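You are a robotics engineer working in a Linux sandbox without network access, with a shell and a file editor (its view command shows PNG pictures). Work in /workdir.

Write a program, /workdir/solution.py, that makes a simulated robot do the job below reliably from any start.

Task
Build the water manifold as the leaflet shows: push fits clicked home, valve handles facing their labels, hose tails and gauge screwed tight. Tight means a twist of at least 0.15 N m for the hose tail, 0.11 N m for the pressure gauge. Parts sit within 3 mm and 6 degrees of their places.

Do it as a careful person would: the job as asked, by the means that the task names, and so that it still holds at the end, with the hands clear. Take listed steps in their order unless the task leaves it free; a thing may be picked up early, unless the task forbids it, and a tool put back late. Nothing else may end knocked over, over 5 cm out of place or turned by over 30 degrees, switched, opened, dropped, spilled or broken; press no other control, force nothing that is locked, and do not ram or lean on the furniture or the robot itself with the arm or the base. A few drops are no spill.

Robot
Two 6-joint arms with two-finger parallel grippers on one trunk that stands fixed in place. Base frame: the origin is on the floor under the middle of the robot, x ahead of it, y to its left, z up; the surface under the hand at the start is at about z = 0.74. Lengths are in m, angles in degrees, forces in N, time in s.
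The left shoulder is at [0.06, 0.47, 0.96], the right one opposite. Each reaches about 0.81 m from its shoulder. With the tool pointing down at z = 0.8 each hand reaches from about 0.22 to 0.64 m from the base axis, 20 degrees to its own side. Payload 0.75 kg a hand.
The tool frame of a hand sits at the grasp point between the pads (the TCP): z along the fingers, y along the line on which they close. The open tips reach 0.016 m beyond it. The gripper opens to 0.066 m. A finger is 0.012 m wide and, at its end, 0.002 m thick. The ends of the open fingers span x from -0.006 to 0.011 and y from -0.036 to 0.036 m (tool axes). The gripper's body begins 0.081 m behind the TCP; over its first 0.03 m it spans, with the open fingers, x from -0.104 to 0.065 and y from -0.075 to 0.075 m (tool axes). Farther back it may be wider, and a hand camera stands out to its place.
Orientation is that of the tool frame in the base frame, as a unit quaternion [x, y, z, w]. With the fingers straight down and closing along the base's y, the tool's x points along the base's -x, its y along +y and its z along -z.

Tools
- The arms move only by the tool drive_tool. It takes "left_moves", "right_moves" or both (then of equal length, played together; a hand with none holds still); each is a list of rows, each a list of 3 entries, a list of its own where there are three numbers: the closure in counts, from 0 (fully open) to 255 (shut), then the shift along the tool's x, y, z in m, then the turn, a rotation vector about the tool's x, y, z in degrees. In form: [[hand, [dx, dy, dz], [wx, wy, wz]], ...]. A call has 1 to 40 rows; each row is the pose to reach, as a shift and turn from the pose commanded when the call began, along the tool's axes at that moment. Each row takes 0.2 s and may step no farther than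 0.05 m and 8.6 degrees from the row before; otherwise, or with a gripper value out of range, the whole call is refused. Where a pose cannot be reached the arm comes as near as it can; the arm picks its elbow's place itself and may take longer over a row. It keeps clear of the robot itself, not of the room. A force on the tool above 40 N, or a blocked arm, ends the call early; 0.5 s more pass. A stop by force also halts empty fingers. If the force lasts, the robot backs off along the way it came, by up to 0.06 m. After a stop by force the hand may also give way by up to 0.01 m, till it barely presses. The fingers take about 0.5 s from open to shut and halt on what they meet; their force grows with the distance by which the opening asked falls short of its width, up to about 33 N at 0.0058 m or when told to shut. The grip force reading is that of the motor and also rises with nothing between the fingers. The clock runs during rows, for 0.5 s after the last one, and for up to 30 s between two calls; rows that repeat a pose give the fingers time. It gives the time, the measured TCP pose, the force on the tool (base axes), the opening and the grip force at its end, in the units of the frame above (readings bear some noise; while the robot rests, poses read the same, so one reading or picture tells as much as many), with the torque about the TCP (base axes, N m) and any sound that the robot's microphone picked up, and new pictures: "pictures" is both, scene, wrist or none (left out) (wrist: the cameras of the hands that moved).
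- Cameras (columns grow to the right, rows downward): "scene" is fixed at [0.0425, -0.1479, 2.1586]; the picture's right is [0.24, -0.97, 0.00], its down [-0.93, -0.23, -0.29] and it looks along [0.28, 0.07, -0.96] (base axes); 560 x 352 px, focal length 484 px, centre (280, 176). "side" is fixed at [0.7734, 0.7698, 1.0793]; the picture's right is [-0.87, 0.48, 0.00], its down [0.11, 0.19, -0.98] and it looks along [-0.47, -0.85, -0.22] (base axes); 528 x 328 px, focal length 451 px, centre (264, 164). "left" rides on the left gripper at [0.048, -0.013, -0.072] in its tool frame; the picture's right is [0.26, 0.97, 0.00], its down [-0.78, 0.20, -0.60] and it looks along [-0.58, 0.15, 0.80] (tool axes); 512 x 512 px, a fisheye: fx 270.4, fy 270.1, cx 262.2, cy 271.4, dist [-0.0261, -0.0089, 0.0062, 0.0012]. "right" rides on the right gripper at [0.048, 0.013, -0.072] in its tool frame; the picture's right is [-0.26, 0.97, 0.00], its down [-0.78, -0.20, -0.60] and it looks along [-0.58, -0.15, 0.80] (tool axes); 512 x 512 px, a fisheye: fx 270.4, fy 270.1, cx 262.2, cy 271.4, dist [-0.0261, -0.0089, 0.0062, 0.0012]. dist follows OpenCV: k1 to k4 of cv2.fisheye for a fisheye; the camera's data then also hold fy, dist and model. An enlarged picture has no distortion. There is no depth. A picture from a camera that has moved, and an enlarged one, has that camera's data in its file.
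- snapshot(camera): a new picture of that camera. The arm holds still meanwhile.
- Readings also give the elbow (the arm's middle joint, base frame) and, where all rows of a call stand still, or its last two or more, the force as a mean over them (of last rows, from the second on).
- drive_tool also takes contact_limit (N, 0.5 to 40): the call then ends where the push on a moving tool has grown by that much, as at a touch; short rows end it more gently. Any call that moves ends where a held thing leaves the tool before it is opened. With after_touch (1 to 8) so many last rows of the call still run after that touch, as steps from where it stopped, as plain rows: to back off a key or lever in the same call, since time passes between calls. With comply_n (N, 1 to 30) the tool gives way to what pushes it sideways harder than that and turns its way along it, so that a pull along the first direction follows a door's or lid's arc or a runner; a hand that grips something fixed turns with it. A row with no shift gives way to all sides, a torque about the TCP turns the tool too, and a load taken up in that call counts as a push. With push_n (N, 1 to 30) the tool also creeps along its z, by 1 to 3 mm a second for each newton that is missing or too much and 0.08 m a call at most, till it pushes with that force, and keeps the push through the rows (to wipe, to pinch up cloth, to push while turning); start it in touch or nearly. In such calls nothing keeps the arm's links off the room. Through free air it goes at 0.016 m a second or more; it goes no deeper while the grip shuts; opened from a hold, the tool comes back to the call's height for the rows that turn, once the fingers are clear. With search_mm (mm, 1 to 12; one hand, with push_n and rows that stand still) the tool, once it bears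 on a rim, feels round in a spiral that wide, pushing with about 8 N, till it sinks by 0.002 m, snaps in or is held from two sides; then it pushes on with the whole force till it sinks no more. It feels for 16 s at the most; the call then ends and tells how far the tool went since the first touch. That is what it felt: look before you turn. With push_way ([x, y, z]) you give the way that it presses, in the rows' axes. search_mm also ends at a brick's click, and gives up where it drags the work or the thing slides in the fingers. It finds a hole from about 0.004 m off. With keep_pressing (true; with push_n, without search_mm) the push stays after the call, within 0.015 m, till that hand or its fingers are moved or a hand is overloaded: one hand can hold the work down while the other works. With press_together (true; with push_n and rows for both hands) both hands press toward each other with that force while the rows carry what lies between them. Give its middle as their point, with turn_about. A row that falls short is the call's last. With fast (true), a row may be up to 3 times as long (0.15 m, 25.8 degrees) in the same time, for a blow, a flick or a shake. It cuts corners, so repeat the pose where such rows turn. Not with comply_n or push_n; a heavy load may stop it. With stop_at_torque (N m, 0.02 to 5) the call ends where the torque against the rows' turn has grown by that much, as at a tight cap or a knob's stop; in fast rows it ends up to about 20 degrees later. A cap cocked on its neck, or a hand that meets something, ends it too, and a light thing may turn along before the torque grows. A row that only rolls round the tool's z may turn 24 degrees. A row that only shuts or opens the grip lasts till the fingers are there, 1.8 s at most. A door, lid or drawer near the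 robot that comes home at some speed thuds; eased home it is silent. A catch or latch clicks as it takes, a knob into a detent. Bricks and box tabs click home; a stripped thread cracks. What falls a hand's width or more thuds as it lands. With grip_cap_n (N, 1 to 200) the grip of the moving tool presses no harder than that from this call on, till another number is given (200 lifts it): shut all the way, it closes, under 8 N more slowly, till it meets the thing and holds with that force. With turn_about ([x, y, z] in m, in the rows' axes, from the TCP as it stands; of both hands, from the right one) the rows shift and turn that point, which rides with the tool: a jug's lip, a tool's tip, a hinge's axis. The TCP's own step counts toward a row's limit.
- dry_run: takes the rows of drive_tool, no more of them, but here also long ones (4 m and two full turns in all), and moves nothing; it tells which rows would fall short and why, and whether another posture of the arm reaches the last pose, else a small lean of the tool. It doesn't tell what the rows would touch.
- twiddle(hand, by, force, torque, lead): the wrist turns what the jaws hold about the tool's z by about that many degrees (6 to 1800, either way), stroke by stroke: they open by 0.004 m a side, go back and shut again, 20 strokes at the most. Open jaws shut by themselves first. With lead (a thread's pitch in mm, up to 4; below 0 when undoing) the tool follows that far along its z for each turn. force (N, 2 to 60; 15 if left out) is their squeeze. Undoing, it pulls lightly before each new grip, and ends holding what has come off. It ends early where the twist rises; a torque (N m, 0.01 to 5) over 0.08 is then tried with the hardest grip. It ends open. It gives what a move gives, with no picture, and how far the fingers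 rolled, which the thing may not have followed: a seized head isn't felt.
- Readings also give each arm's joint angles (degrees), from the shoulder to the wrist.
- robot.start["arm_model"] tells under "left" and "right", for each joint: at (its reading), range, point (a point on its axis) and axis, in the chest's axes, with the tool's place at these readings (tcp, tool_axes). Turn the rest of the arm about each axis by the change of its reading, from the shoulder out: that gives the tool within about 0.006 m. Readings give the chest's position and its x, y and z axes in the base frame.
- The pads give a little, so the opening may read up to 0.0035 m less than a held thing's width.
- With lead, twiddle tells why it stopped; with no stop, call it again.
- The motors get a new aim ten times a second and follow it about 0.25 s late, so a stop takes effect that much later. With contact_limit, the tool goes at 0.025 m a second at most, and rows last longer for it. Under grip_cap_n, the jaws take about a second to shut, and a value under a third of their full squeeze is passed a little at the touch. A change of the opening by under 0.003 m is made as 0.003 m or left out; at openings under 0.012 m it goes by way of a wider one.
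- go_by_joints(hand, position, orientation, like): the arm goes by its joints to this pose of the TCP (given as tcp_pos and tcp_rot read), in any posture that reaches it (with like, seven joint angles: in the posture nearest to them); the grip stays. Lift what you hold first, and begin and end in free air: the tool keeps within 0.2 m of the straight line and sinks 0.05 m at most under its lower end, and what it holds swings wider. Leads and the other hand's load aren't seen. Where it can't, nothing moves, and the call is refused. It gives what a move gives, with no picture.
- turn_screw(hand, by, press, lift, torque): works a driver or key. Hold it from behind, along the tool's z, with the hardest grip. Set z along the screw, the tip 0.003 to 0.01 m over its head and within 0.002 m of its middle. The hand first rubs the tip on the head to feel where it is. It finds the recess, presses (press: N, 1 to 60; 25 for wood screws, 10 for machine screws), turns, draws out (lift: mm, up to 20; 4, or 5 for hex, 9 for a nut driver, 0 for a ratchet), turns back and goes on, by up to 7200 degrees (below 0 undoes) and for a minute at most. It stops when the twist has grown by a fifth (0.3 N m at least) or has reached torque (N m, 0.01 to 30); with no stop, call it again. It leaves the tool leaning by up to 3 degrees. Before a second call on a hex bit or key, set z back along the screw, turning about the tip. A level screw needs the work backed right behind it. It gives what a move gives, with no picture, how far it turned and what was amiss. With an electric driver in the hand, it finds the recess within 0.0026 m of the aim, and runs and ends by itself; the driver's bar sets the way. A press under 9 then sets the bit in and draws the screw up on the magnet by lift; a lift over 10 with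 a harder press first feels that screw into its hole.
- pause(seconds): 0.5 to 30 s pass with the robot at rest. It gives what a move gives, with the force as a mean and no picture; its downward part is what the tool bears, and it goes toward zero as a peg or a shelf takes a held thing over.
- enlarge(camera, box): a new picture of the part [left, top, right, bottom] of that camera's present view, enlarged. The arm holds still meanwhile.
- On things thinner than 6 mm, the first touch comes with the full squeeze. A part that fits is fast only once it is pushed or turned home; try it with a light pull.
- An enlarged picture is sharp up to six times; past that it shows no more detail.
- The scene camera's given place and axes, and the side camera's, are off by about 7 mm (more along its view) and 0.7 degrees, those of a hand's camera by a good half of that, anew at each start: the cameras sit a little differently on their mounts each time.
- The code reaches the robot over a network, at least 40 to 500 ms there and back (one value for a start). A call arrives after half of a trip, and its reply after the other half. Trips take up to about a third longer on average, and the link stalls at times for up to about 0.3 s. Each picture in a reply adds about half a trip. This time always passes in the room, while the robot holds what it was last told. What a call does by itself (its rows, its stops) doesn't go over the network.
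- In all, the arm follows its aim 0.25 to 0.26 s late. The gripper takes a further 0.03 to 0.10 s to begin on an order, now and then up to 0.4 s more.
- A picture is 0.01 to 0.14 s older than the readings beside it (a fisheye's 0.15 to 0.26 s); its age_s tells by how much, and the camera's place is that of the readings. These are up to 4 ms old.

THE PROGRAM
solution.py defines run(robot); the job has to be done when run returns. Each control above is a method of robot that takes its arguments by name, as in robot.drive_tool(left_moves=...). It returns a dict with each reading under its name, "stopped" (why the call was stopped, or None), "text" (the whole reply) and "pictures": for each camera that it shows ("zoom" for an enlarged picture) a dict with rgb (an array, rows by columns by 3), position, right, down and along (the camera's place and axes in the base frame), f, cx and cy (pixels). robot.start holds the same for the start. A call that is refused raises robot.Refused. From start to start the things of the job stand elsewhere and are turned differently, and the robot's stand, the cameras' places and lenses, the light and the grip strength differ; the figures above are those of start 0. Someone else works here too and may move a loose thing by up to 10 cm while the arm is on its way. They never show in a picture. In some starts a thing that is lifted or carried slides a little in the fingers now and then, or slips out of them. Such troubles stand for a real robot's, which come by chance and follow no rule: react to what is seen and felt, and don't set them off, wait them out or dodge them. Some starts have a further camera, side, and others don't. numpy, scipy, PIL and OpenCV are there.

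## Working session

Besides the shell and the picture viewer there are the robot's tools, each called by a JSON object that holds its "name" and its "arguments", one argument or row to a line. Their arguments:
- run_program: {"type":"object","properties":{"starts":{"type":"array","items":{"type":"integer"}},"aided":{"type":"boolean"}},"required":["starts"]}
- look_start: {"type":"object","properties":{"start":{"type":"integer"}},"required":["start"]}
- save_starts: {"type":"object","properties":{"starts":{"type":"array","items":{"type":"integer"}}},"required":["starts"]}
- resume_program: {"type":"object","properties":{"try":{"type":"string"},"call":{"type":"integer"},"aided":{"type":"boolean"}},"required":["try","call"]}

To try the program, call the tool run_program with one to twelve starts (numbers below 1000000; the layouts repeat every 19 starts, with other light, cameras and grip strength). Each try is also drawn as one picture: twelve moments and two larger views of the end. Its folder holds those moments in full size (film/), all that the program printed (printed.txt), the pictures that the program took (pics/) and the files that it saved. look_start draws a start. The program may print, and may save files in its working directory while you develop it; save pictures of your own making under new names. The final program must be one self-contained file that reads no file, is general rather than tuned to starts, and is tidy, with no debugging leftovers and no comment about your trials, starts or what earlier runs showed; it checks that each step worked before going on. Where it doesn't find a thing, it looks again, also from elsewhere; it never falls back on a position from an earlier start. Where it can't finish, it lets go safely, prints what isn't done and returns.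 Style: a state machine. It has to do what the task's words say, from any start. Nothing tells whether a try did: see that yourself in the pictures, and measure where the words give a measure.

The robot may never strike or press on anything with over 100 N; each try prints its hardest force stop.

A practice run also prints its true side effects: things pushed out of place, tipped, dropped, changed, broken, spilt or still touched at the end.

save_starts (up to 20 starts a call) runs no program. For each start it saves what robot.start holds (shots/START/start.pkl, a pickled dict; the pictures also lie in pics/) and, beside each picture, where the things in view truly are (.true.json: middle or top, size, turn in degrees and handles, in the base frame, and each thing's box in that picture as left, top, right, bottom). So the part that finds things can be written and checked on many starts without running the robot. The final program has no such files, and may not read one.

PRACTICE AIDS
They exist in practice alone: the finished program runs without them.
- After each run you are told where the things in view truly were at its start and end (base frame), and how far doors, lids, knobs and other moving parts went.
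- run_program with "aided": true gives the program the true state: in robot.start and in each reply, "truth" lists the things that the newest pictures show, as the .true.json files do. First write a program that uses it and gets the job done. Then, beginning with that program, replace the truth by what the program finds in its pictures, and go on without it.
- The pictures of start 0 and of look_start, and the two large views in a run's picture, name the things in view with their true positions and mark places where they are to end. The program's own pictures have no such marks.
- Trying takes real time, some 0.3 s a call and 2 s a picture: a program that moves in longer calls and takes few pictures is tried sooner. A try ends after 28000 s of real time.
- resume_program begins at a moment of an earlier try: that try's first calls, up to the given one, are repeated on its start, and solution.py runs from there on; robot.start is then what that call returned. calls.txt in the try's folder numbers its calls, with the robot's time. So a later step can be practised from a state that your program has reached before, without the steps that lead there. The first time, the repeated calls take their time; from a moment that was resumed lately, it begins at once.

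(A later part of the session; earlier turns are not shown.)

```bash
cd /workdir && cat src/80_builder.py
```

```text
# -------------------------------------------------------------------------- the state machine
# A thread's pitch and its turn to the seat; the push, the twist and the stroke that make it tight.
Thread = collections.namedtuple('Thread', 'pitch turn force tight proof')
THREADS = {TAIL: Thread(1.9 * MM, 1130, 27, 0.15, 3.5), GAUGE: Thread(1.34 * MM, 1080, 20, 0.11, 25)}
PUSHES = (6, 12, 18, 24, 28, 32, 35, 38)
HANDLE_LEAD = 3         # a valve is set this far ahead, since tightening its hose tail drags it back
WASHER_DROP = 6 * MM    # a washer's seat lies so deep that the fingers let it go this far above
MOST_TROUBLES, MOST_PICKS = 12, 16      # for one place in the manifold


class Slot:
    """A place in the manifold and its part: where that ends (goal), where the hand brings it (target),
    and where it stands before it is screwed down (perch)."""

    def __init__(self, kind, below=None, socket=0):
        self.kind, self.below = kind, below
        top = below.goal @ shift(z=below.kind.length) if below else shift(*np.array([SOCKET_X, socket, SOCKET_TOP]) * MM)
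        self.goal = top @ shift(z=-kind.seat)
        self.target = self.goal @ shift(z=WASHER_DROP * (kind is WASHER)) @ rz(HANDLE_LEAD * (kind in VALVES))
        thread = THREADS.get(kind)
        self.perch = shift(z=thread.pitch * thread.turn / 360 if thread else 0) @ self.goal
        self.part, self.done = None, False
        self.visited = False        # whether a part has been handled here since the last look
        self.turned = self.troubles = self.picks = self.tries = 0

    @property
    def name(self):
        return self.kind.name + (f' on the {self.valve.kind.name}' if self.valve and self.valve is not self else '')

    @property
    def valve(self):
        return self if self.kind in VALVES else self.below and self.below.valve

    def holds(self, part):
        return part.kind is self.kind and norm(part.middle - apply(self.goal, self.kind.middle)) < 0.025


def leaflet_steps():
    """The slots, grouped by the steps of the leaflet."""
    risers = [Slot(kind, socket=y) for kind, y in zip(RISERS + [ADAPTOR], SOCKET_Y)]
    valves = [Slot(kind, riser) for kind, riser in zip(VALVES, risers)]
    washers = [Slot(WASHER, valve) for valve in valves]
    tails = [Slot(TAIL, washer) for washer in reversed(washers)]
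    return [risers, valves, washers, tails, [Slot(GAUGE, risers[-1])]]


class Builder:
    """Each state is a method that does one thing, checks it and gives the next state.

    A state that goes wrong raises Trouble, which leads to the state recover."""

    def __init__(self, robot):
        self.robot = robot
        self.arms = [Arm(robot, side, shift(0.5, 0, TABLE_HEIGHT)) for side in SHOULDER]
        self.plan = Planner(self.arms)
        self.hands = Hands(robot, self.plan)
        self.steps = leaflet_steps()
        self.slots = [slot for step in self.steps for slot in step]
        self.slot, self.leg = self.slots[0], None
        self.arm = None             # the arm that stands before the slot
        self.stroke = None          # the grip to screw with
        self.idle = []              # the twist read in each of its empty swings, which is the joints' friction
        self.proofs = []            # the twist that each tightening stroke has put on the part
        self.sightings = {}         # the board's pose in the frame of each fixed camera
        self.vetted = set()         # loose parts that can still be taken when their turn comes

    def run(self):
        state = self.start
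        while state:
            log('##', state.__name__, self.slot.name)  #dev
            try:
                state = state()
            except (Trouble, self.robot.Refused, ValueError, IndexError) as trouble:
                print(f'{self.slot.name}: {trouble}')
                log('TROUBLE', trouble if isinstance(trouble, Trouble) else traceback.format_exc())  #dev
                self.slot.troubles += 1
                state = self.recover if self.slot.troubles < MOST_TROUBLES + 3 else None
        undone = [slot.name for slot in self.slots if not slot.done]
        print('Not done: ' + ', '.join(undone) if undone else 'The manifold is built.')

    def loose(self):
        return [part for part in self.plan.parts if part.state == 'loose']

    def missing(self):
        """The kinds of the parts whose whereabouts are not known, one entry for each."""
        counts = collections.Counter(slot.kind for slot in self.slots)
        return list((counts - collections.Counter(part.kind for part in self.plan.parts)).elements())

    # ------------------------------------------------------------------------ finding things
    def start(self):
        for arm in self.arms:
            arm.go(PARKED)
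        return self.survey

    def survey(self):
        """Finds the board, the leaflet and the loose parts with a fixed camera."""
        self.hands.park(*self.arms)
        for camera in (name for name in ('scene', 'side') if name in self.robot.start['pictures']):
            view = View(self.robot.snapshot(camera=camera)['pictures'][camera])
            seen = find_board(view)
            if seen is not None:
                break
        else:
            raise Trouble('the board is not seen')
        sharp = stitched_view(self.robot, camera, view, seen)
        seen = refine([sharp], BOARD, seen, spread(2, 0.2), [(TABLE, seen)], pitch=6).T
        self.follow_board(camera, level_board(view, seen))
        evidence = Evidence(sharp, seen, [(self.hands.fixed() + TRIM, seen)] + self.hands.scenery(seen, *self.loose()))
        leaflet = evidence.leaflet()
        self.plan.leaflet = [box((0, 30), (-215, 215), (-10, 305)).moved(leaflet)]
        evidence.explain([cuboid(*LEAFLET, 'paper')], leaflet)
        for part in self.loose():
            if part.is_aloft or evidence.hides(part.kind, part.T) > 0.35 or evidence.cover(part.kind, part.T) > 0.4:
                evidence.explain(part.solids, part.T)
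            else:
                self.plan.parts.remove(part)
        self.plan.parts += evidence.parts(self.missing(), self.plan.mirages)
        log('survey', len(self.plan.parts), 'missing', [kind.name for kind in self.missing()])  #dev
        return self.calibrate if any(arm.mount is None for arm in self.arms) else self.choose

    def follow_board(self, camera, board):
        """Lets the arms know where the board is, or how it has slid since this camera last saw it."""
        slide = inv(self.sightings.get(camera, board)) @ board
        log('board', board[:2, 3].round(3), show(slide))  #dev
        for arm in self.arms:
            arm.board = arm.board @ slide if self.sightings else board
            arm.cov[6:, 6:] += np.diag(untwist(slide) ** 2)
        self.sightings[camera] = board

    def calibrate(self):
        """Each arm looks at the board from three sides."""
        for arm, side in zip(self.arms, (1, -1)):
            for target, azimuth, lean in (((-0.07, 0.18, 0.02), -20, 15), ((0.01, 0.08, 0.06), -10, 45),
                                          ((-0.03, 0.15, 0.02), -70, 30)):
                self.hands.go_and_look([arm], np.multiply(target, (1, side, 1)), azimuth * side, lean, 0.16)
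            log('calibrated', arm.side, arm.offsets.round(2))  #dev
            if arm.mount is None:
                raise Trouble(f'the {arm.side} hand cannot look at the board')
        return self.choose

    def search(self):
        """Looks over the board through the hands' cameras for a part that the fixed camera does not show."""
        spots = list(itertools.product((0.11, -0.13), (0.12, -0.12, 0.35, -0.35)))
        for x, y in spots[::-1 if self.slot.troubles % 2 else 1]:
            arm, view = self.hands.go_and_look(self.arms, (x, y, 0.02), 0, 10, 0.2)
            if arm:
                self.plan.parts += self.hands.evidence(arm, view).parts(self.missing())
                if any(part.kind is self.slot.kind for part in self.loose()):
                    return self.choose
        self.slot.troubles += 3
        raise Trouble('it is nowhere to be seen')

    def look_in_place(self):
        """Looks whether a part that was last handled at its place has stayed there."""
        slot, part = self.slot, Part(self.slot.kind, self.slot.perch)
        self.plan.parts = [p for p in self.plan.parts if p.state != 'loose' or not slot.holds(p)]
        self.arm, _ = self.hands.go_and_look(self.arms, part.middle, 0, 50, 0.08)
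        T, sure = self.hands.see_standing(self.arm, part, slot.goal) if self.arm else (None, False)
        slot.visited = False
        if sure:
            self.plan.parts.append(part)
            if slot.kind is WASHER or slot.kind in THREADS:
                slot.part, part.state = part, 'laid'
                return self.check_fit
            part.T = T
        return self.choose

    # ------------------------------------------------------------------------------ deciding
    def choose(self):
        """Picks the next place in the leaflet's order, and the next leg of a part's way to it."""
        step = next((step for step in self.steps if not all(slot.done for slot in step)), [])
        slots = [slot for slot in step if not slot.done and slot.troubles < MOST_TROUBLES and slot.picks < MOST_PICKS]
        if not slots:
            return self.finish
        self.slot = slot = min(slots, key=lambda slot: slot.troubles // 3)
        self.arm = None
        if slot.part:
            return self.check_fit
        strays = [part for part in self.loose() if slot.holds(part)]
        if slot.visited and (strays or slot.kind in self.missing()):
            return self.look_in_place
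        parts = strays or [part for part in self.loose() if part.kind is slot.kind and not part.is_aloft]
        parts.sort(key=lambda part: norm(part.middle - slot.goal[:3, 3]))
        if not parts:
            return self.search
        self.leg = self.early_leg() or self.next_leg(parts) or self.clearing_leg(parts)
        if not self.leg:
            self.plan.parts.remove(parts[0])
            raise Trouble('there is no way to take it')
        log('== leg', self.leg.part.kind.name, round(self.leg.cost, 1), self.leg.arm.side, self.leg.place is slot.target, (self.leg.part.middle * 1000).round(), (self.leg.place[:3, 3] * 1000).round())  #dev
        return self.pick

    def next_leg(self, parts):
        legs = []
        for part in parts:
            legs.append(self.plan.route(part, self.slot.target))
            if legs[-1].cost < 5:
                break
        best = min(legs, key=lambda leg: leg.cost)
        return best if best.arm else None

    def last_slot(self, kind):
        return [slot for slot in self.slots if slot.kind is kind and not slot.part][-1]

    def early_leg(self):
        """Moves a part out from where the growing manifold would shut it in."""
        for part in self.loose():
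            if part not in self.vetted and part.kind is not self.slot.kind:
                self.vetted.add(part)
                slot = self.last_slot(part.kind)
                later = [b.moved(s.goal) for s in self.slots[:self.slots.index(slot)] if not s.part for b in s.kind.blocks]
                now = self.plan.obstacles(part)
                then = self.plan.least_pick_cost(part, now + later)
                if then > 4.5 and then > self.plan.least_pick_cost(part, now) + 1.5:
                    leg = self.plan.route(part, slot.target, later=later)
                    if leg.arm:
                        self.vetted.remove(part)
                        return leg
        return None

    def clearing_leg(self, parts):
        """Moves another loose part out of the way of one that is wanted."""
        for part in parts:
            near = sorted((p for p in self.loose() if p is not part and norm(p.middle - part.middle) < 0.2),
                          key=lambda p: norm(p.middle - part.middle))
            zone = [drum(0, 25, 90).moved(shift(*part.middle[:2]))]
            for spared in [[p] for p in near] + [near] * (len(near) > 1):
                if self.plan.route(part, self.slot.target, spared).arm:
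                    for other in spared:
                        leg = self.plan.route(other, self.last_slot(other.kind).target, later=zone)
                        if leg.arm:
                            return leg
        return None

    # ------------------------------------------------------------------------- moving a part
    def pick(self):
        _, part, self.arm, place = self.leg
        self.slot.picks += 1
        self.slot.visited |= self.slot.holds(part)
        if not self.hands.pick(self.arm, part, place, place is self.slot.target):
            return self.choose
        if place is not self.slot.target:
            return self.set_down
        return self.drop_in if part.kind is WASHER else self.fit

    def set_down(self):
        self.hands.set_down(self.arm, self.leg.place)
        return self.choose

    def fit(self):
        """Pushes the held part home till it snaps, or stands it on its thread."""
        hands, arm, slot, kind, part = self.hands, self.arm, self.slot, self.slot.kind, self.leg.part
        thread, carrier = THREADS.get(kind), (slot.valve if kind is TAIL else slot.below)
        for nudge in (0, 1.5 * MM, -1.5 * MM):
            place, aside, opening = hands.offer(arm, slot.target, kind.seat, carrier and carrier.part)
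            mouth = shift(*aside + nudge * unit(place[:2, 3] - arm.camera()[:2, 3])) @ place
            slot.visited = True
            hands.enter(arm, mouth, kind.seat, 0.003 if kind is GAUGE else 0.007)
            arm.heard = ''
            for force in PUSHES if thread is None else (2, 4, 6):
                inside = hands.height(arm, place) < kind.seat - 0.004
                if 'snap' in arm.heard or (force > 24 and not inside):
                    break
                hands.push(arm, place if inside else mouth, force)
            hands.ease(arm)
            height = hands.height(arm, place)
            state(arm, hands, place, 'eased')  #dev
            if 'snap' in arm.heard if thread is None else height < kind.seat - 2.5 * MM:
                slot.part, slot.turned = part, 0
                hands.let_go(arm, opening, 'laid' if thread else 'fast', upright_to(arm.tool() @ hands.in_hand, slot.perch))
                return self.check_fit
            arm.line(lifted(place) @ inv(hands.in_hand), pace=0.004)
            if kind is RISERS[0] and height < 0.004:        # its band is so near its middle that its ends look alike
                hands.in_hand, part.tried = kind.reversed(hands.in_hand), True
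                raise Trouble('it does not snap in with this end')
        raise Trouble('it does not go home')

    def drop_in(self):
        """Lets the held washer go in the valve's mouth, with the fingers just clear of the rim."""
        hands, arm, slot = self.hands, self.arm, self.slot
        height = min(WASHER_DROP + np.array([-1.5, 0, 1.5, 3]) * MM, key=lambda h: h / MM + self.plan.placing(
            arm, hands.held, hands.in_hand, hands.width, shift(z=h) @ slot.goal, True)[0])
        place, aside, opening = hands.offer(arm, shift(z=height) @ slot.goal, WASHER.seat - height, slot.below.part)
        slot.visited = True
        hands.enter(arm, shift(*aside) @ place, WASHER.seat - height, WASHER.seat - height)
        arm.settle(hands.in_hand[:3, 3], place[:3, 3] + np.r_[aside, 0], 0.8 * MM, 3)
        state(arm, hands, shift(*aside) @ place, 'dropping')  #dev
        slot.part = hands.held
        hands.let_go(arm, opening, 'laid', slot.goal)
        return self.check_fit

    def check_fit(self):
        """Makes sure by a picture that the part stands in its place, and leads on to what it still needs."""
        slot, part = self.slot, self.slot.part
        T, slot.visited = self.inspect(), False
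        if T is None and part.state == 'fast' and slot.troubles % 3 < 2:
            raise Trouble('it is not seen in its place')
        off = np.inf if T is None else norm(apply(T, part.kind.middle) - part.middle)
        if off > 0.006 or angle_between(T[:3, 2], [0, 0, 1]) > 10:
            slot.part, part.state = None, 'loose'
            if T is None:
                self.plan.parts.remove(part)
            else:
                part.T = T
            raise Trouble('it does not sit in its place')
        part.T = upright_to(T, part.T)
        if slot.kind in VALVES:
            return self.turn_valve
        if slot.kind in THREADS:
            return self.take_thread
        slot.done = True
        return self.choose

    def inspect(self):
        """Measures the slot's part from where the arm is and, if in doubt, from in front; gives its pose or None."""
        slot, part = self.slot, self.slot.part
        T, sure = self.hands.see_standing(self.arm, part, slot.goal) if self.arm else (None, False)
        if T is not None and not part.kind.is_round and not sure:
            angle = heading(T[:3, 0])
            sure = abs(angle) > 20 and abs(wrap(angle - heading(part.T[:3, 0]))) < 15
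        if T is None or not (sure or part.kind.is_round):
            arm, _ = self.hands.go_and_look(self.arms, part.middle, 25 * (slot.troubles % 3 - 1) * bool(slot.troubles), 50, 0.08)
            T = self.hands.see_standing(arm, part, slot.goal)[0] if arm else T
        return T

    # ---------------------------------------------------------------------------- turning it
    def turn_valve(self):
        """Turns a valve on its riser, unless its handle was just seen to face its label."""
        slot, part = self.slot, self.slot.part
        bare = not any(other.part for other in self.slots if other.valve is slot and other.kind is TAIL)
        angle = wrap(HANDLE_LEAD * bare - heading(part.T[:3, 0]))
        if abs(angle) < (2 if bare else min(2.5 + slot.tries / 2, 5)):
            slot.done, slot.tries = True, 0
            return self.choose
        slot.tries += 1
        if slot.tries % 8 == 0:
            raise Trouble('its handle does not face its label')
        stroke = self.hands.take_standing(part, angle)
        part.T, self.arm = part.T @ rz(self.hands.wrench_on(stroke, part.kind, stroke.angle, 2)[0]), stroke.arm
        self.hands.withdraw(stroke.arm, stroke.opening)
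        return self.check_fit

    def take_thread(self):
        """Puts a hand around the part that stands on its thread."""
        self.stroke = self.hands.take_standing(self.slot.part, -THREADS[self.slot.kind].turn)
        self.arm, self.idle, self.proofs = self.stroke.arm, [], []
        return self.screw

    def screw(self):
        """Makes a quick stroke, as long as the thread runs free."""
        free = THREADS[self.slot.kind].turn - 20 - self.slot.turned
        if free < 5 or np.isinf(self.twist(free, force=9, stop_at_torque=0.14)):
            return self.seat
        return self.screw

    def seat(self):
        """Makes a slow stroke, till the part meets its seat.

        Bearing down on the part keeps the push fit below it from turning along."""
        thread = THREADS[self.slot.kind]
        if self.slot.turned > thread.turn + 400 or len(self.proofs) > 30:
            return self.check_tight
        return self.tighten if self.twist(40, force=thread.force, pace=1.2, stop_at_torque=0.1) > 0.11 else self.screw

    def tighten(self):
        """Makes a short stroke and measures its twist, till two have shown that the part is tight."""
        thread = THREADS[self.slot.kind]
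        misses = sum(0.07 < twist < thread.tight for twist in self.proofs[-6:])
        angle = thread.proof + misses
        self.proofs.append(self.twist(angle, force=thread.force, pace=angle / 8, stop_at_torque=0.5))
        if self.is_tight() or len(self.proofs) > 30:
            return self.check_tight
        return self.screw if self.proofs[-1] < 0.07 else self.tighten

    def is_tight(self):
        reached = np.greater_equal(self.proofs[-4:], THREADS[self.slot.kind].tight)
        return reached.sum() >= 2

    def twist(self, angle, **options):
        """Screws the part on by up to that angle and swings the open hand back.

        Gives the twist on the part at the stroke's end, or infinity if its rise stopped the stroke."""
        slot, part, stroke = self.slot, self.slot.part, self.stroke
        turned, reading = self.hands.wrench_on(stroke, part.kind, max(stroke.angle, -angle), **options)
        slot.turned -= turned
        sunk = shift(z=max(turned / 360 * THREADS[part.kind].pitch, slot.goal[2, 3] - part.T[2, 3]))
        part.T, self.stroke = sunk @ part.T, stroke._replace(axis=sunk @ stroke.axis, tool=sunk @ stroke.tool)
        self.hands.swing(self.stroke, turned, 0)
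        if turned < -2:
            self.idle.append(self.hands.moment(stroke))
        log(f'  twist {reading + np.median(self.idle or [0]):.3f} idle {self.hands.moment(stroke):.3f} total {slot.turned:.0f}')  #dev
        if 'truth' in self.robot.start and slot.turned > 1050:  #dev
            stroke.arm.send([stroke.arm.command], pictures='wrist')  #dev
            tell(stroke.arm, part, f'total {slot.turned:.0f}')  #dev
        return reading + np.median(self.idle or [-0.07])

    def check_tight(self):
        """Makes sure that the part has gone down its thread; valves that may have been turned are looked at anew."""
        slot, part, thread = self.slot, self.slot.part, THREADS[self.slot.kind]
        for valve in [slot.valve] if slot.valve else self.steps[1]:
            valve.done = False
        self.hands.withdraw(self.arm, self.stroke.opening)
        T = self.inspect()
        if T is None:
            raise Trouble('it is not seen in its place')
        if T[2, 3] - slot.goal[2, 3] > 0.8 * thread.pitch * thread.turn / 360:
            slot.turned, part.T = 0, upright_to(part.T, slot.perch)
            raise Trouble('its thread does not take')
        if not self.is_tight():
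            slot.turned = thread.turn
            raise Trouble('it does not get tight')
        part.T, part.state, slot.done = slot.goal, 'fast', True
        return self.choose

    # ------------------------------------------------------------------- trouble, and the end
    def recover(self):
        """Puts a held part back and frees the hand, so that everything can be looked at anew."""
        hands = self.hands
        self.plan.regret()
        for arm in (arm for arm in self.arms if np.abs(arm.q - PARKED).max() > 5):
            part = hands.held
            if part and arm.opening > hands.width / 2:
                try:
                    hands.put_back(arm)
                    continue
                except Trouble as trouble:
                    print(f'The {part.kind.name} could not be put back: {trouble}')
            if hands.held:
                hands.held = None
                self.plan.parts.remove(part)
            arm.grip(min(arm.opening + 0.008, WIDEST), 200, hold=1)
            if clearance(arm.tool()[None], arm.opening, SUPPORTS + self.plan.obstacles())[0] < 0.015:
                away = backed_off(arm.tool())
                if np.isfinite(joint_cost(arm.joints(away))):
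                    arm.line(away, pace=0.014)
        return self.survey if self.slot.troubles <= MOST_TROUBLES else self.choose

    def finish(self):
        self.hands.park(*self.arms)


def run(robot):
    Builder(robot).run()
```

```bash
cd /workdir && cat src/70_hands.py
```

```text
# ------------------------------------------------------------------------------------ looking
PARKED = np.array([84.0, -40, 128, 0, 88, 0])
LEAST_SHARE, GOOD_SHARE = 0.35, 0.6         # of a part's edges, for it to count as seen, and as seen beyond doubt


class Eyes:
    """Measures through the cameras of the hands, and keeps track of what a hand holds."""

    def __init__(self, robot, plan):
        self.robot, self.plan, self.arms = robot, plan, plan.arms
        self.held = self.in_hand = None     # the part in a hand, and its pose in the tool's frame

    def find_mount(self, arm):
        """Where the hand camera really sits, from where it sees the open finger tips.

        The brighter of two pictures, pixel by pixel, leaves little but the fingers dark."""
        picture = dict(arm.grip(WIDEST, 200, hold=1, pictures='wrist')['pictures'][arm.side])
        if self.robot.start[arm.side + '_opening'] > WIDEST - MM and arm.side in self.robot.start['pictures']:
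            picture['rgb'] = np.maximum(picture['rgb'], self.robot.start['pictures'][arm.side]['rgb'])
        view = View(picture)
        stated = inv(view.stated) @ forward(arm.side, arm.q)
        tips = finger_solids(WIDEST, FINGER[:2], 0)
        starts = [search([view], tips, shift(z=k * 0.006) @ stated, spread(3, 0.1, inv(stated))) for k in range(-2, 3)]
        fits = [refine([view], tips, stated, spread(4, 0.3, inv(stated)), start=start) for start in starts]
        arm.mount = max(fits, key=lambda fit: fit.share).T
        log('mount', arm.side, [round(fit.share, 2) for fit in fits], show(inv(stated) @ arm.mount))  #dev

    def fixed(self, *spared):
        """The solids of the board, with the bodies of the parts that are fast on it."""
        return BOARD + [p.solids[0].moved(p.T) for p in self.plan.parts if p.state == 'fast' and p not in spared]

    def scenery(self, seen, *spared):
        """What a camera that sees the board at that pose may see besides the fixed solids."""
        parts = [p for p in self.plan.parts if p not in spared and p is not self.held]
        return [(TABLE, seen)] + [(p.solids[p.state == 'fast':], seen @ p.T) for p in parts]

    def around(self, arm, *spared):
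        """The same for a hand's camera, with the fingers and what they hold."""
        bodies = self.scenery(inv(arm.camera()), *spared) + [(finger_solids(arm.opening), arm.mount)]
        if self.held and self.held not in spared:
            bodies.append((self.held.solids, arm.mount @ self.in_hand))
        return bodies

    def evidence(self, arm, view, *spared):
        seen = inv(arm.camera())
        evidence = Evidence(view, seen, [(self.fixed(*spared) + TRIM, seen)] + self.around(arm, *spared), arm.tint)
        arm.tint = evidence.tint
        return evidence

    def fit(self, arm, view, part, T, doubt):
        """Fits a part that is expected at T on the board; gives its pose there and the fit."""
        seen = inv(arm.camera())
        fit = align([view], part.solids, seen @ T, doubt, self.around(arm, part) + [(self.fixed(part), seen)])
        return arm.camera() @ fit.T, fit

    def look(self, arm):
        """Takes a picture once the arm is at rest, and corrects the arm's calibration by the board in it."""
        if arm.side not in arm.reply.get('pictures', {}):
            arm.send([arm.command] * 2, pictures='wrist')
        view = View(arm.reply['pictures'][arm.side])
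        doubt = 2 * arm.board_doubt() + spread(1.5, 0.5, arm.tool())
        at_hand = adjoint(inv(arm.tool())) @ doubt @ adjoint(inv(arm.tool())).T
        unsure = np.trace(at_hand[:3, :3]) > (4.5 * MM) ** 2
        for method in (refine, align)[int(unsure):]:
            fit = method([view], self.fixed(), inv(arm.camera()), doubt, self.around(arm))
            log('    look', arm.side, method.__name__, round(fit.share, 2), round(fit.count), show(inv(arm.tool()) @ arm.camera() @ fit.T @ arm.tool()))  #dev
            if fit.share > 0.55 and fit.count > 60:
                arm.calibrate(fit)
                break
        return view

    def close_up(self, arm, view, points, margin):
        """An enlarged picture of some points on the board, with a margin around them."""
        seen = apply(inv(arm.camera()), np.reshape(points, (-1, 3)))
        uv, reach = view.project(seen), view.f * margin / norm(seen, axis=1)[:, None]
        low, high = (uv - reach).min(0), (uv + reach).max(0)
        half = np.clip((high - low).max() / 2, 45, 150)
        corner = np.clip((low + high) / 2 - half, 0, view.size - 2 * half)
        box = np.r_[corner, corner + 2 * half].round().astype(int).tolist()
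        return View(self.robot.enlarge(camera=arm.side, box=box)['pictures']['zoom'])

    def locate(self, arm, part):
        """Corrects a resting part's pose by a close look, or forgets the part if it is not there."""
        kind, view = part.kind, self.look(arm)
        for _ in range(3):
            before = part.middle
            close = self.evidence(arm, self.close_up(arm, view, before, kind.size + 0.015), part)
            guesses = [part.T, *part.others] + [kind.reversed(part.T)] * (kind.family == 'riser')
            poses, share = close.judge(kind, [guesses], 4)
            log('locate', kind.name, close.table, round(close.cover(kind, poses[0]), 2), show(inv(shift(*before)) @ poses[0] @ inv(part.T) @ shift(*before)))  #dev
            if share < GOOD_SHARE:
                options = [close.measure(kind, close.scan(kind, seed)) for seed in close.seeds(kind)[:2]]
                poses, share = close.judge(kind, [[poses[0]] + [found[0] for found, _ in options]], 2)
                log('  again', close.table, round(close.cover(kind, poses[0]), 2), show(inv(shift(*before)) @ poses[0] @ inv(part.T) @ shift(*before)))  #dev
            note_fit(self, arm, close.view, part, part.T, poses[0], share)  #dev
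            if share < LEAST_SHARE or (close.cover(kind, poses[0]) < 0.05 and not part.is_aloft):
                break
            swapped = part.tried and poses[0][:3, 2] @ part.T[:3, 2] < 0
            part.T, part.others = kind.reversed(poses[0]) if swapped else poses[0], ()
            tell(arm, part)  #dev
            if norm(part.middle - before) < 0.008:
                return
        self.plan.parts.remove(part)
        self.plan.mirages.append(part)
        raise Trouble(f'the {kind.name} is not where it was seen')

    def see_held(self, arm, view, mm, degrees):
        """Measures how the held part sits between the fingers; it may have slid there."""
        part, T = self.held, arm.tool() @ self.in_hand
        close, fits = self.close_up(arm, view, apply(T, part.kind.corners), 0.008), []
        for mm, degrees, discount in ((mm, degrees, 0), (6, 14, 0.06)):
            doubt = spread([mm, 0.5, mm], [1, degrees, 1], inv(self.in_hand))
            found, fit = self.fit(arm, close, part, T, doubt + spread(0, [0, 0, degrees * (not part.kind.is_round)]))
            log('held', part.kind.name, round(fit.share, 2), round(fit.count), show(inv(arm.tool()) @ found @ inv(self.in_hand)))  #dev
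            fits.append((fit.share - discount, found))
            if fit.share > GOOD_SHARE + 0.1:
                break
        share, found = max(fits, key=lambda option: option[0])
        note_fit(self, arm, close, part, T, found, share)  #dev
        if share < LEAST_SHARE:
            raise Trouble(f'the {part.kind.name} is not seen in the hand')
        self.in_hand = inv(arm.tool()) @ found

    def see_manifold(self, arm, view, point, reach=0.03):
        """How far from its nominal place this arm now finds a point of the manifold, and the close-up of it."""
        close = self.close_up(arm, view, point, reach)
        doubt = arm.board_doubt() + spread(0.7, 0.1, shift(*point))
        fit = refine([view, close], self.fixed(), inv(arm.camera()), doubt, self.around(arm), reaches=(6, 3))
        log('    shift', round(fit.share, 2), round(fit.count), ((apply(arm.camera() @ fit.T, point) - point) * 1000).round(1))  #dev
        if fit.share < LEAST_SHARE:
            raise Trouble('the manifold is not where it was seen')
        return shift(*apply(arm.camera() @ fit.T, point) - point), close

    def see_standing(self, arm, part, goal):
        """Measures a part that stands in or near its place; gives its pose and whether it showed beyond doubt."""
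        kind = part.kind
        moved, close = self.see_manifold(arm, self.look(arm), part.middle, kind.size + 0.008)
        T = moved @ upright_to(part.T, shift(*goal[:2, 3], part.T[2, 3]))
        evidence = self.evidence(arm, close, part)
        if not kind.is_round:
            T = T @ rz(max(np.arange(-180, 180, 6.0), key=lambda a: evidence.handle(kind, T @ rz(a)) - abs(a) / 400))
        options = [self.fit(arm, close, part, T, spread([1, 1, 2.5], [1.5, 1.5, 5]))]
        if kind is WASHER:
            askew = sorted((T @ wedged for wedged in WEDGED), key=lambda T: -evidence.ring(T)[0])[:5]
            options += [self.fit(arm, close, part, T, spread(1.5, 8, shift(*kind.middle))) for T in askew]
            log('  rings', [(round(fit.share, 2), *np.round(evidence.ring(T), 2)) for T, fit in options])  #dev
            options = [(T, fit) for T, fit in options if evidence.ring(T)[1] > 0.7]
        if not options:
            return None, False
        found, fit = max(options, key=lambda option: option[1].share + (kind is WASHER and evidence.ring(option[0])[0]))
        sure = fit.share > 0.55
        if not kind.is_round:
            sure = sure and fit.cov[5, 5] < rad(0.5) ** 2 and evidence.handle(kind, found) > 0.1
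        log('  standing', kind.name, [round(fit.share, 2)], sure, 0 if kind.is_round else round(evidence.handle(kind, found), 2), show(inv(goal) @ inv(moved) @ found), deg(np.sqrt(fit.cov[5, 5])).round(2))  #dev
        note_fit(self, arm, close, part, T, found, fit.share)  #dev
        tell(arm, part)  #dev
        return (inv(moved) @ found, sure) if fit.share > LEAST_SHARE else (None, False)


# ----------------------------------------------------------------------------------- handling
Stroke = collections.namedtuple('Stroke', 'arm axis tool width opening angle')


class Hands(Eyes):
    """Moves the arms among the parts, and the parts with them."""

    def __init__(self, robot, plan):
        super().__init__(robot, plan)
        self.width = self.taken_at = None   # of the grip on the held part

    def travel(self, arm, q):
        """Takes an arm to joint angles by a free path, with the other arm out of the way."""
        if not np.isfinite(q).all():
            raise Trouble(f'the {arm.side} arm cannot reach there')
        if q is not PARKED:
            self.park(*(other for other in self.arms if other is not arm))
        for stop in self.plan.path(arm, q, [part_spheres(self.held.kind, self.in_hand)] if self.held else []):
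            if self.held:
                arm.glide(stop)
            else:
                arm.go(stop)

    def park(self, *arms):
        for arm in arms:
            if np.abs(arm.q - PARKED).max() > 5:
                self.travel(arm, PARKED)

    def go_and_look(self, arms, target, azimuth, lean, distance):
        """Points the best placed of the arms' cameras at a target; gives that arm and its view."""
        views = [self.plan.viewpoint(arm, target, azimuth, lean, distance) for arm in arms]
        (cost, q), arm = min(zip(views, arms), key=lambda option: option[0][0])
        if np.isinf(cost):
            return None, None
        self.travel(arm, q)
        if arm.mount is None:
            self.find_mount(arm)
        return arm, self.look(arm)

    def approach(self, arm, tool, q, opening):
        """Brings the open fingers before a grip."""
        self.travel(arm, arm.joints(backed_off(tool), q[4] < 0))
        arm.grip(opening, 200, hold=1, pictures='wrist')

    @staticmethod
    def reach(arm, tool):
        """Moves the open fingers in around a part."""
        arm.line(tool @ shift(z=-0.03))
        arm.line(tool, pace=0.005, wrench=np.zeros(6), contact_limit=20)
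        if norm(arm.tool()[:3, 3] - tool[:3, 3]) > 0.007:
            raise Trouble(f'something is in the way of the {arm.side} hand')
        miss = arm.settle(np.zeros(3), tool[:3, 3], 1.2 * MM, 0 if arm.reply['stopped'] else 2)
        log('   reach miss', (miss * 1000).round(1), 'lean', angle_between(tool[:3, 2], [0, 0, -1]).round(), arm.q.round())  #dev

    @staticmethod
    def clasp(arm, kind, width):
        """Shuts the fingers on a part."""
        arm.grip(0, kind.squeeze, hold=1)
        if not -0.007 < arm.opening - width < 0.003:
            raise Trouble(f'the fingers did not close on the {kind.name}')

    @staticmethod
    def withdraw(arm, opening):
        """Opens the fingers and backs away along them."""
        arm.grip(opening, 200, hold=1)
        arm.line(backed_off(arm.tool()), pace=0.014, hold=2, pictures='wrist')

    def pick(self, arm, part, place, fitting):
        """Takes a part with a grip that suits the place it is bound for, and lifts it.

        Gives False if a close look shows that it lies otherwise, so that there is no such grip."""
        kind, near = part.kind, None
        for _ in range(5):
            grip = self.plan.grip(arm, part, place, fitting, near)
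            if grip is None:
                return False
            tool, q, self.width, opening = grip
            if near is not None and np.abs(q - near).max() < 20:
                break
            self.approach(arm, tool, q, opening)
            self.locate(arm, part)
            near = q
        else:
            raise Trouble(f'the {kind.name} looks different from each side')
        if abs(arm.opening - opening) > 2 * MM:
            arm.grip(opening)
        self.reach(arm, tool)
        self.clasp(arm, kind, self.width)
        log('pick', kind.name, arm.side, 'width', self.width, arm.opening, arm.reply[arm.side + '_finger_force'])  #dev
        self.held, self.in_hand, self.taken_at, part.state = part, inv(tool) @ part.T, (tool, q), 'held'
        if kind is WASHER:
            across, squash = self.in_hand[1, :3] * [1, 1, 0], 0.9 * max(1 - arm.opening / self.width, 0)
            part.solids = [WASHER.solids[0].moved(pose(np.eye(3) - squash * np.outer(across, across), (0, 0, 0)))]
        arm.line(lifted(arm.tool()), pace=0.015, hold=2, pictures='wrist')
        self.see_held(arm, self.look(arm), 3, 6)
        return True

    def carry(self, arm, place, height, fitting=False):
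        """Brings the held part over a place; gives the tool's pose there and how wide to open."""
        cost, tool, q, opening = self.plan.placing(arm, self.held, self.in_hand, self.width, place, fitting)
        if np.isinf(cost):
            raise Trouble(f'the {self.held.kind.name} cannot be held at its place')
        self.travel(arm, arm.joints(lifted(tool), q[4] < 0))
        arm.line(shift(z=height) @ tool, hold=2, pictures='wrist')
        return tool, opening

    def let_go(self, arm, opening, state, T):
        part = self.held
        part.T, part.state, part.solids, self.held = T, state, part.kind.solids, None
        self.withdraw(arm, opening)

    def lower(self, arm, T, opening):
        """Lets the held part down till it rests at T, and leaves it there."""
        low = shift(z=-0.3 * MM) @ T
        arm.line(low @ inv(self.in_hand), pace=0.005)
        miss = arm.settle(self.in_hand[:3, 3], low[:3, 3], MM, 2)
        log('set down', (miss * 1000).round(1), arm.force.round(1))  #dev
        self.let_go(arm, opening, 'loose', T)

    def set_down(self, arm, place):
        part = self.held
        tool, opening = self.carry(arm, place, 0.015)
        self.see_held(arm, self.look(arm), 1.5, 3)
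        self.lower(arm, upright_to(tool @ self.in_hand, place), opening)
        self.locate(arm, part)

    def put_back(self, arm):
        """Returns the held part to where it was taken."""
        tool, q = self.taken_at
        self.travel(arm, arm.joints(lifted(tool), q[4] < 0))
        corners = apply(tool @ self.in_hand, self.held.kind.corners)
        rise = np.clip((ground(corners[:, :2], -2 * MM) - corners[:, 2]).max(), 0, 0.02)
        self.lower(arm, shift(z=rise) @ tool @ self.in_hand, open_width(self.width, FINGER_GAPS[1]))

    def offer(self, arm, goal, height, carrier):
        """Holds the part over the mouth of its place, which lies so high over the goal and may be a carrier's.

        Gives the part's pose at the goal as this arm finds it, the mouth's offset and how wide to open there."""
        tool, opening = self.carry(arm, goal, height + 0.008, True)
        view = self.look(arm)
        self.see_held(arm, view, 1.5, 3)
        moved, close = self.see_manifold(arm, view, goal[:3, 3] + [0, 0, height - 0.012])
        aside = np.zeros(2)
        if carrier:
            socket = inv(carrier.T) @ shift(*carrier.T[:2, 3], SOCKET_TOP * MM)
            found, fit = self.fit(arm, close, carrier, moved @ carrier.T, spread(0.3, [1, 1, 0.5], socket))
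            aside = (apply(found @ inv(carrier.T), carrier.mouth) - apply(moved, carrier.mouth))[:2] * (fit.share > 0.5)
            log('    carrier', round(fit.share, 2), (aside * 1000).round(1))  #dev
        return upright_to(tool @ self.in_hand, moved @ goal), aside, opening

    def enter(self, arm, place, height, depth):
        """Lines the held part up so high over a place, and lowers it by the depth."""
        arm.line(shift(z=height + 0.003) @ place @ inv(self.in_hand), pace=0.004)
        arm.settle(self.in_hand[:3, 3], place[:3, 3] + [0, 0, height + 0.002], 0.8 * MM, 3)
        state(arm, self, place, 'offered')  #dev
        arm.line(shift(z=height - depth) @ place @ inv(self.in_hand), pace=0.003)
        state(arm, self, place, 'lowered')  #dev

    def height(self, arm, place):
        return (arm.tool() @ self.in_hand)[2, 3] - place[2, 3]

    @staticmethod
    def bearing_down(arm, axis, force):
        """The wrench about the TCP of a push down an upright axis."""
        return np.r_[0, 0, -force, np.cross(axis[:3, 3] - arm.tool()[:3, 3], [0, 0, -force])]

    def push(self, arm, place, force):
        """Pushes the held part a step down toward its place, with about that force."""
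        tool = shift(z=self.height(arm, place) - 0.003) @ place @ inv(self.in_hand)
        arm.follow([arm.joints(tool)], hold=1, wrench=self.bearing_down(arm, place, force))
        state(arm, self, place, f'push {force}')  #dev
        if arm.opening < self.width / 2 and 'snap' not in arm.heard:
            raise Trouble(f'the {self.held.kind.name} slipped out of the fingers')

    @staticmethod
    def ease(arm):
        """Takes the push off, and leaves the hand where it is."""
        arm.way *= 0.3
        arm.follow([arm.q], wrench=np.zeros(6))

    def take_standing(self, part, angle):
        """Puts open fingers around a part on the manifold, to turn it by the angle or a part of it."""
        stroke = self.plan.stroke(part, angle)
        if stroke is None:
            raise Trouble(f'no grip to turn the {part.kind.name}')
        arm, tool, q, width, opening, angle = stroke
        self.approach(arm, tool, q, opening)
        moved = self.see_manifold(arm, self.look(arm), part.middle - [0, 0, 0.012])[0]
        self.reach(arm, moved @ tool)
        log('  stroke', arm.side, 'width', width, 'angle', round(angle, 1))  #dev
        return Stroke(arm, moved @ part.T, moved @ tool, width, opening, angle)

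    @staticmethod
    def swing(stroke, start, end, pace=6.5, **options):
        """Turns the hand about the stroke's axis from one angle to another; gives the angle reached."""
        arm, axis, tool = stroke[:3]
        angles = np.linspace(start, end, int(abs(end - start) / pace) + 2)[1:]
        arm.follow(arm.joints(axis @ rz(angles) @ inv(axis) @ tool), **options)
        middle = (start + end) / 2
        return middle + wrap(heading((arm.tool() @ inv(tool))[:3, 0]) - middle)

    @staticmethod
    def moment(stroke):
        """The torque on the hand about the stroke's axis, as it reads with the joints' friction."""
        arm = stroke.arm
        return arm.torque[2] + np.cross(arm.tool()[:3, 3] - stroke.axis[:3, 3], arm.force)[2]

    def wrench_on(self, stroke, kind, angle, force, **options):
        """Grips, bears down, turns and lets go; gives the angle turned and the moment then (infinity at a stop)."""
        arm = stroke.arm
        self.clasp(arm, kind, stroke.width)
        for share in (0.5, 1) if force > 10 else ():
            stroke = stroke._replace(tool=shift(z=-0.5 * MM) @ stroke.tool)
            self.swing(stroke, 0, 0, hold=1, wrench=self.bearing_down(arm, stroke.axis, share * force))
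        before = arm.torque[2], arm.force[2]  #dev
        turned = self.swing(stroke, 0, angle, wrench=self.bearing_down(arm, stroke.axis, force), **options)
        stopped = arm.reply['stopped']
        log(f'  turned {turned:.1f} of {angle:.1f} F{force} {bool(stopped)} tz {before[0]:.2f} {arm.torque[2]:.2f} Fz {before[1]:.0f} {arm.force[2]:.0f}', show(inv(stroke.axis @ rz(turned)) @ arm.tool() @ inv(stroke.tool) @ stroke.axis), arm.opening)  #dev
        if stopped and 'torque' not in stopped:
            raise Trouble(f'the {arm.side} arm was {stopped}')
        moment = np.inf if stopped else self.moment(stroke)
        if not stopped:
            self.ease(arm)
        arm.grip(stroke.opening, 200, hold=1)
        return turned, moment
```

```bash
cd /workdir && cat dev/log.py && cat dev/lg.sh && cat build.py && python build.py dev/log.py && ls -la solution.py
```

```text
import sys,pickle,time,traceback
sys.path.insert(0,'/workdir/dev')
LOG=open('log.txt','w'); CLOCK=[0.0]; CALLS=[]; DEV={}
def log(*a): print(f'{CLOCK[0]:6.1f}',*a,file=LOG,flush=True)
def show(T):
    d=untwist(T); return f'{(d[:3]*1000).round(1)} {deg(d[3:]).round(1)}'
np.set_printoptions(suppress=True,linewidth=200,precision=3,legacy="1.25")
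_take=Arm.take
def take(arm,reply):
    r=_take(arm,reply); CLOCK[0]=reply.get('t',CLOCK[0])
    if reply.get('stopped') and 'torque grew' not in reply['stopped']: log('STOP',reply['stopped'])
    for line in reply.get('text','').splitlines():
        if line.startswith('heard') or not line.startswith(('t:','left_','right_','chest','truth','stopped')) and line.strip() and 'joints allow' not in line: log('  TEXT',line[:200])
    CALLS.append((CLOCK[0],arm.side,getattr(arm,'command',None),arm.q,arm.force,arm.torque,arm.opening))
    return r
Arm.take=take
def state(arm,H,goal,t):
    T=arm.tool()@H.in_hand; log('   ',t,show(inv(shift(*goal[:3,3]))@T@inv(goal)@shift(*goal[:3,3])),'F',arm.force.round(1),'T',arm.torque.round(2))
def tell(arm,part,what=''):
    tr=arm.reply.get('truth') or []
    for x in tr:
        if x['name']=='manifold pipe': DEV['B']=shift(x['centre'][0],x['centre'][1],0.74)@rz(wrap(2*(x['yaw']+90))/2)
    if not tr or 'B' not in DEV: return
    for x in tr:
        c=apply(inv(DEV['B']),x['centre'])
        if 'manifold' not in x['name'] and norm((c-part.middle)*[1,1,0.3])<0.02: what+=f" | {x['name'].split()[-1]} {(c*1000).round()} y{x['yaw']+90:.0f} t{x.get('tilt')}"
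    log('  truth',what,'mine',(part.middle*1000).round())
FITS=[]
def note_fit(H,arm,view,part,T,T2,share):
    if share<0.55 and len(FITS)<24:
        import truth
        seen=inv(arm.camera()); o=H.around(arm,part)+[(H.fixed(part),seen)]
        FITS.append(truth.label(truth.draw(view,[(part.solids,seen@T,(255,0,0)),(part.solids,seen@T2,(0,255,0))],o,gamma=0.6),f'{CLOCK[0]:.0f} {part.kind.name} {share:.2f}'))
def dump_world(plan,name,**more):
    pickle.dump(dict(parts=[(p.kind.name,p.T,p.state) for p in plan.parts],leaflet=[(b.frame,b.half) for b in plan.leaflet],arms=[(a.side,a.q,a.board,a.offsets,a.opening,a.mount) for a in plan.arms],**more),open(f'{name}{CLOCK[0]:.0f}.pkl','wb'))
_path=Planner.path
def path_(plan,arm,goal,load=()):
    t=time.process_time()
    try: r=_path(plan,arm,goal,load)
    except Trouble: dump_world(plan,'path',side=arm.side,goal=goal,load=load); raise
    if load or len(r)>2: log('    path',len(r),'top',arm.tool(r)[:,2,3].max().round(2),round(time.process_time()-t,1))
    return r
Planner.path=path_
_recover=Builder.recover
def recover(b): dump_world(b.plan,'trouble',in_hand=b.hands.in_hand); return _recover(b)
Builder.recover=recover
class Counted:
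    """counts the calls, so that a checkpoint knows where to resume"""
    def __init__(self,robot): self._r=robot; self.start=robot.start; self.Refused=robot.Refused; self.n=0
    def __getattr__(self,name):
        f=getattr(self._r,name)
        def g(**k): r=f(**k); self.n+=1; return r
        return g
_choose=Builder.choose
def choose(b):
    done=sum(s.done for s in b.slots)
    if done!=DEV.get('done') and all(a.mount is not None for a in b.arms):
        DEV['done']=done; P=b.plan.parts
        st=dict(parts=[(p.kind.name,p.T,p.state,p.others) for p in P],slots=[(P.index(s.part) if s.part else None,s.done,s.turned) for s in b.slots],
            arms=[{k:v for k,v in vars(a).items() if k not in('robot','reply')} for a in b.arms],leaflet=[(x.frame,x.half) for x in b.plan.leaflet],sightings=b.sightings,
            start={k:v for k,v in b.robot.start.items()},B=DEV.get('B'),n=b.robot.n)
        st['start']['pictures']={k:{} for k in st['start']['pictures']}
        pickle.dump(st,open(f'ck{done}.pkl','wb')); log('CHECKPOINT',done,'call',b.robot.n)
    return _choose(b)
Builder.choose=choose
def resumed(robot,path):
    st=pickle.load(open(path,'rb')); now=robot.pause(seconds=0.5); robot.start=dict(st['start']); robot.n+=st['n']; b=Builder(robot); own={k.name:k for k in KINDS}
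    for n,T,state,others in st['parts']: p=Part(own[n],T,*others); p.state=state; b.plan.parts.append(p)
    for s,(i,done,turned) in zip(b.slots,st['slots']): s.part,s.done,s.turned=None if i is None else b.plan.parts[i],done,turned
    for a,v in zip(b.arms,st['arms']): vars(a).update(v); a.take(now)
    b.plan.leaflet=[Block(f,h) for f,h in st['leaflet']]; b.sightings=st['sightings']; b.start=b.choose; b.vetted=set(b.loose())
    if st['B'] is not None: DEV['B']=st['B']
    return b
def run(robot):
    import truth,os
    t0=time.process_time(); w0=time.time(); robot=Counted(robot)
    for x in robot.start.get('truth') or []:
        if x['name']=='manifold pipe': DEV['B']=shift(x['centre'][0],x['centre'][1],0.74)
    try: (resumed(robot,open('/workdir/dev/RESUME').read().strip()) if robot.start.get('t',1)>1 else Builder(robot)).run()
    except Exception: log(traceback.format_exc()); print(traceback.format_exc()[-600:])
    log('cpu',round(time.process_time()-t0),'wall',round(time.time()-w0))
    pickle.dump(CALLS,open('calls.pkl','wb'))
    if FITS: truth.sheet(FITS,4,'fits.png',0.6)
#!/bin/bash
# lg.sh run from to [pattern]: a run's log between two times
awk -v a=$2 -v b=$3 '$1>=a && $1<=b' /workdir/runs/$1/log.txt | grep -v "joints allow" | grep -E "${4:-.}" | sed -E 's/np.float64\(([^)]*)\)/\1/g; s/\| pipe \[[^]]*46.\] y-90.0 t0//; s/ +/ /g; s/\[ /[/g; s/\. / /g; s/\.\]/]/g' | cut -c1-${5:-170}
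"""build.py [extra.py ...]: joins src/*.py into dev/sol.py; with extras (or 'final') also into solution.py. 'final' drops the lines marked #dev"""
import glob,sys
s='\n\n\n'.join(open(f).read().strip('\n') for f in sorted(glob.glob('/workdir/src/[0-9]*.py')))+'\n'
open('/workdir/dev/sol.py','w').write(s+'\ndef log(*a): pass\n')
if sys.argv[1:]==['final']:
    open('/workdir/solution.py','w').write(''.join(l for l in s.splitlines(True) if not l.rstrip().endswith('#dev')))
elif sys.argv[1:]:
    open('/workdir/solution.py','w').write(s+''.join('\n\n'+open(f).read() for f in sys.argv[1:]))
-rw-r--r-- 1 agent agent 136773 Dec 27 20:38 solution.py
```

{"name": "resume_program", "arguments": {
  "try": "028_start0",
  "call": 287,
  "aided": true
}}

```text
start 0: the program ran to its end; ended at 1448 s after 601 calls; force stops 0; side effects: none; picture: runs/030_start0/film.png
truly, at the start (base frame, m): strainer washer middle [0.349, -0.437, 0.761], turned 147.0 degrees; strainer washer middle [0.567, -0.247, 0.761], turned 163.0 degrees; strainer washer middle [0.363, -0.345, 0.761], turned -136.0 degrees; short riser pipe middle [0.345, 0.218, 0.765], turned -24.0 degrees; red valve middle [0.58, 0.034, 0.768], turned -67.0 degrees; hose tail middle [0.413, 0.263, 0.767], turned 23.0 degrees; medium riser pipe middle [0.291, 0.173, 0.764], turned -38.0 degrees; blue valve middle [0.395, 0.35, 0.768], turned -115.0 degrees; hose tail middle [0.326, 0.021, 0.767], turned -51.0 degrees; long riser pipe middle [0.591, 0.174, 0.764], turned -74.0 degrees; yellow valve middle [0.358, 0.105, 0.768], turned -17.0 degrees; hose tail middle [0.31, -0.339, 0.767], turned 97.0 degrees; gauge adaptor middle [0.37, -0.223, 0.769], turned 29.0 degrees; pressure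 gauge middle [0.642, -0.31, 0.758], turned 144.0 degrees; manifold pipe middle [0.465, -0.04, 0.786], turned -90.0 degrees; manifold work board middle [0.445, -0.04, 0.752], turned -90.0 degrees
truly, at the end (base frame, m): strainer washer middle [0.476, -0.082, 0.936], turned 66.0 degrees; strainer washer middle [0.477, 0.089, 0.901], turned 116.0 degrees; strainer washer middle [0.476, 0.004, 0.918], turned 83.0 degrees; short riser pipe middle [0.477, 0.088, 0.829], turned -177.0 degrees; red valve middle [0.468, 0.088, 0.87], turned -90.0 degrees; hose tail middle [0.476, 0.004, 0.934], turned 101.0 degrees; medium riser pipe middle [0.477, 0.003, 0.838], turned -166.0 degrees; blue valve middle [0.468, 0.004, 0.887], turned -92.0 degrees; hose tail middle [0.477, -0.082, 0.952], turned 117.0 degrees; long riser pipe middle [0.477, -0.082, 0.847], turned -180.0 degrees; yellow valve middle [0.468, -0.082, 0.905], turned -89.0 degrees; hose tail middle [0.477, 0.088, 0.917], turned 132.0 degrees; gauge adaptor middle [0.477, -0.167, 0.824], turned -168.0 degrees; pressure gauge middle [0.476, -0.167, 0.856], turned 104.0 degrees
The manifold is built.
```

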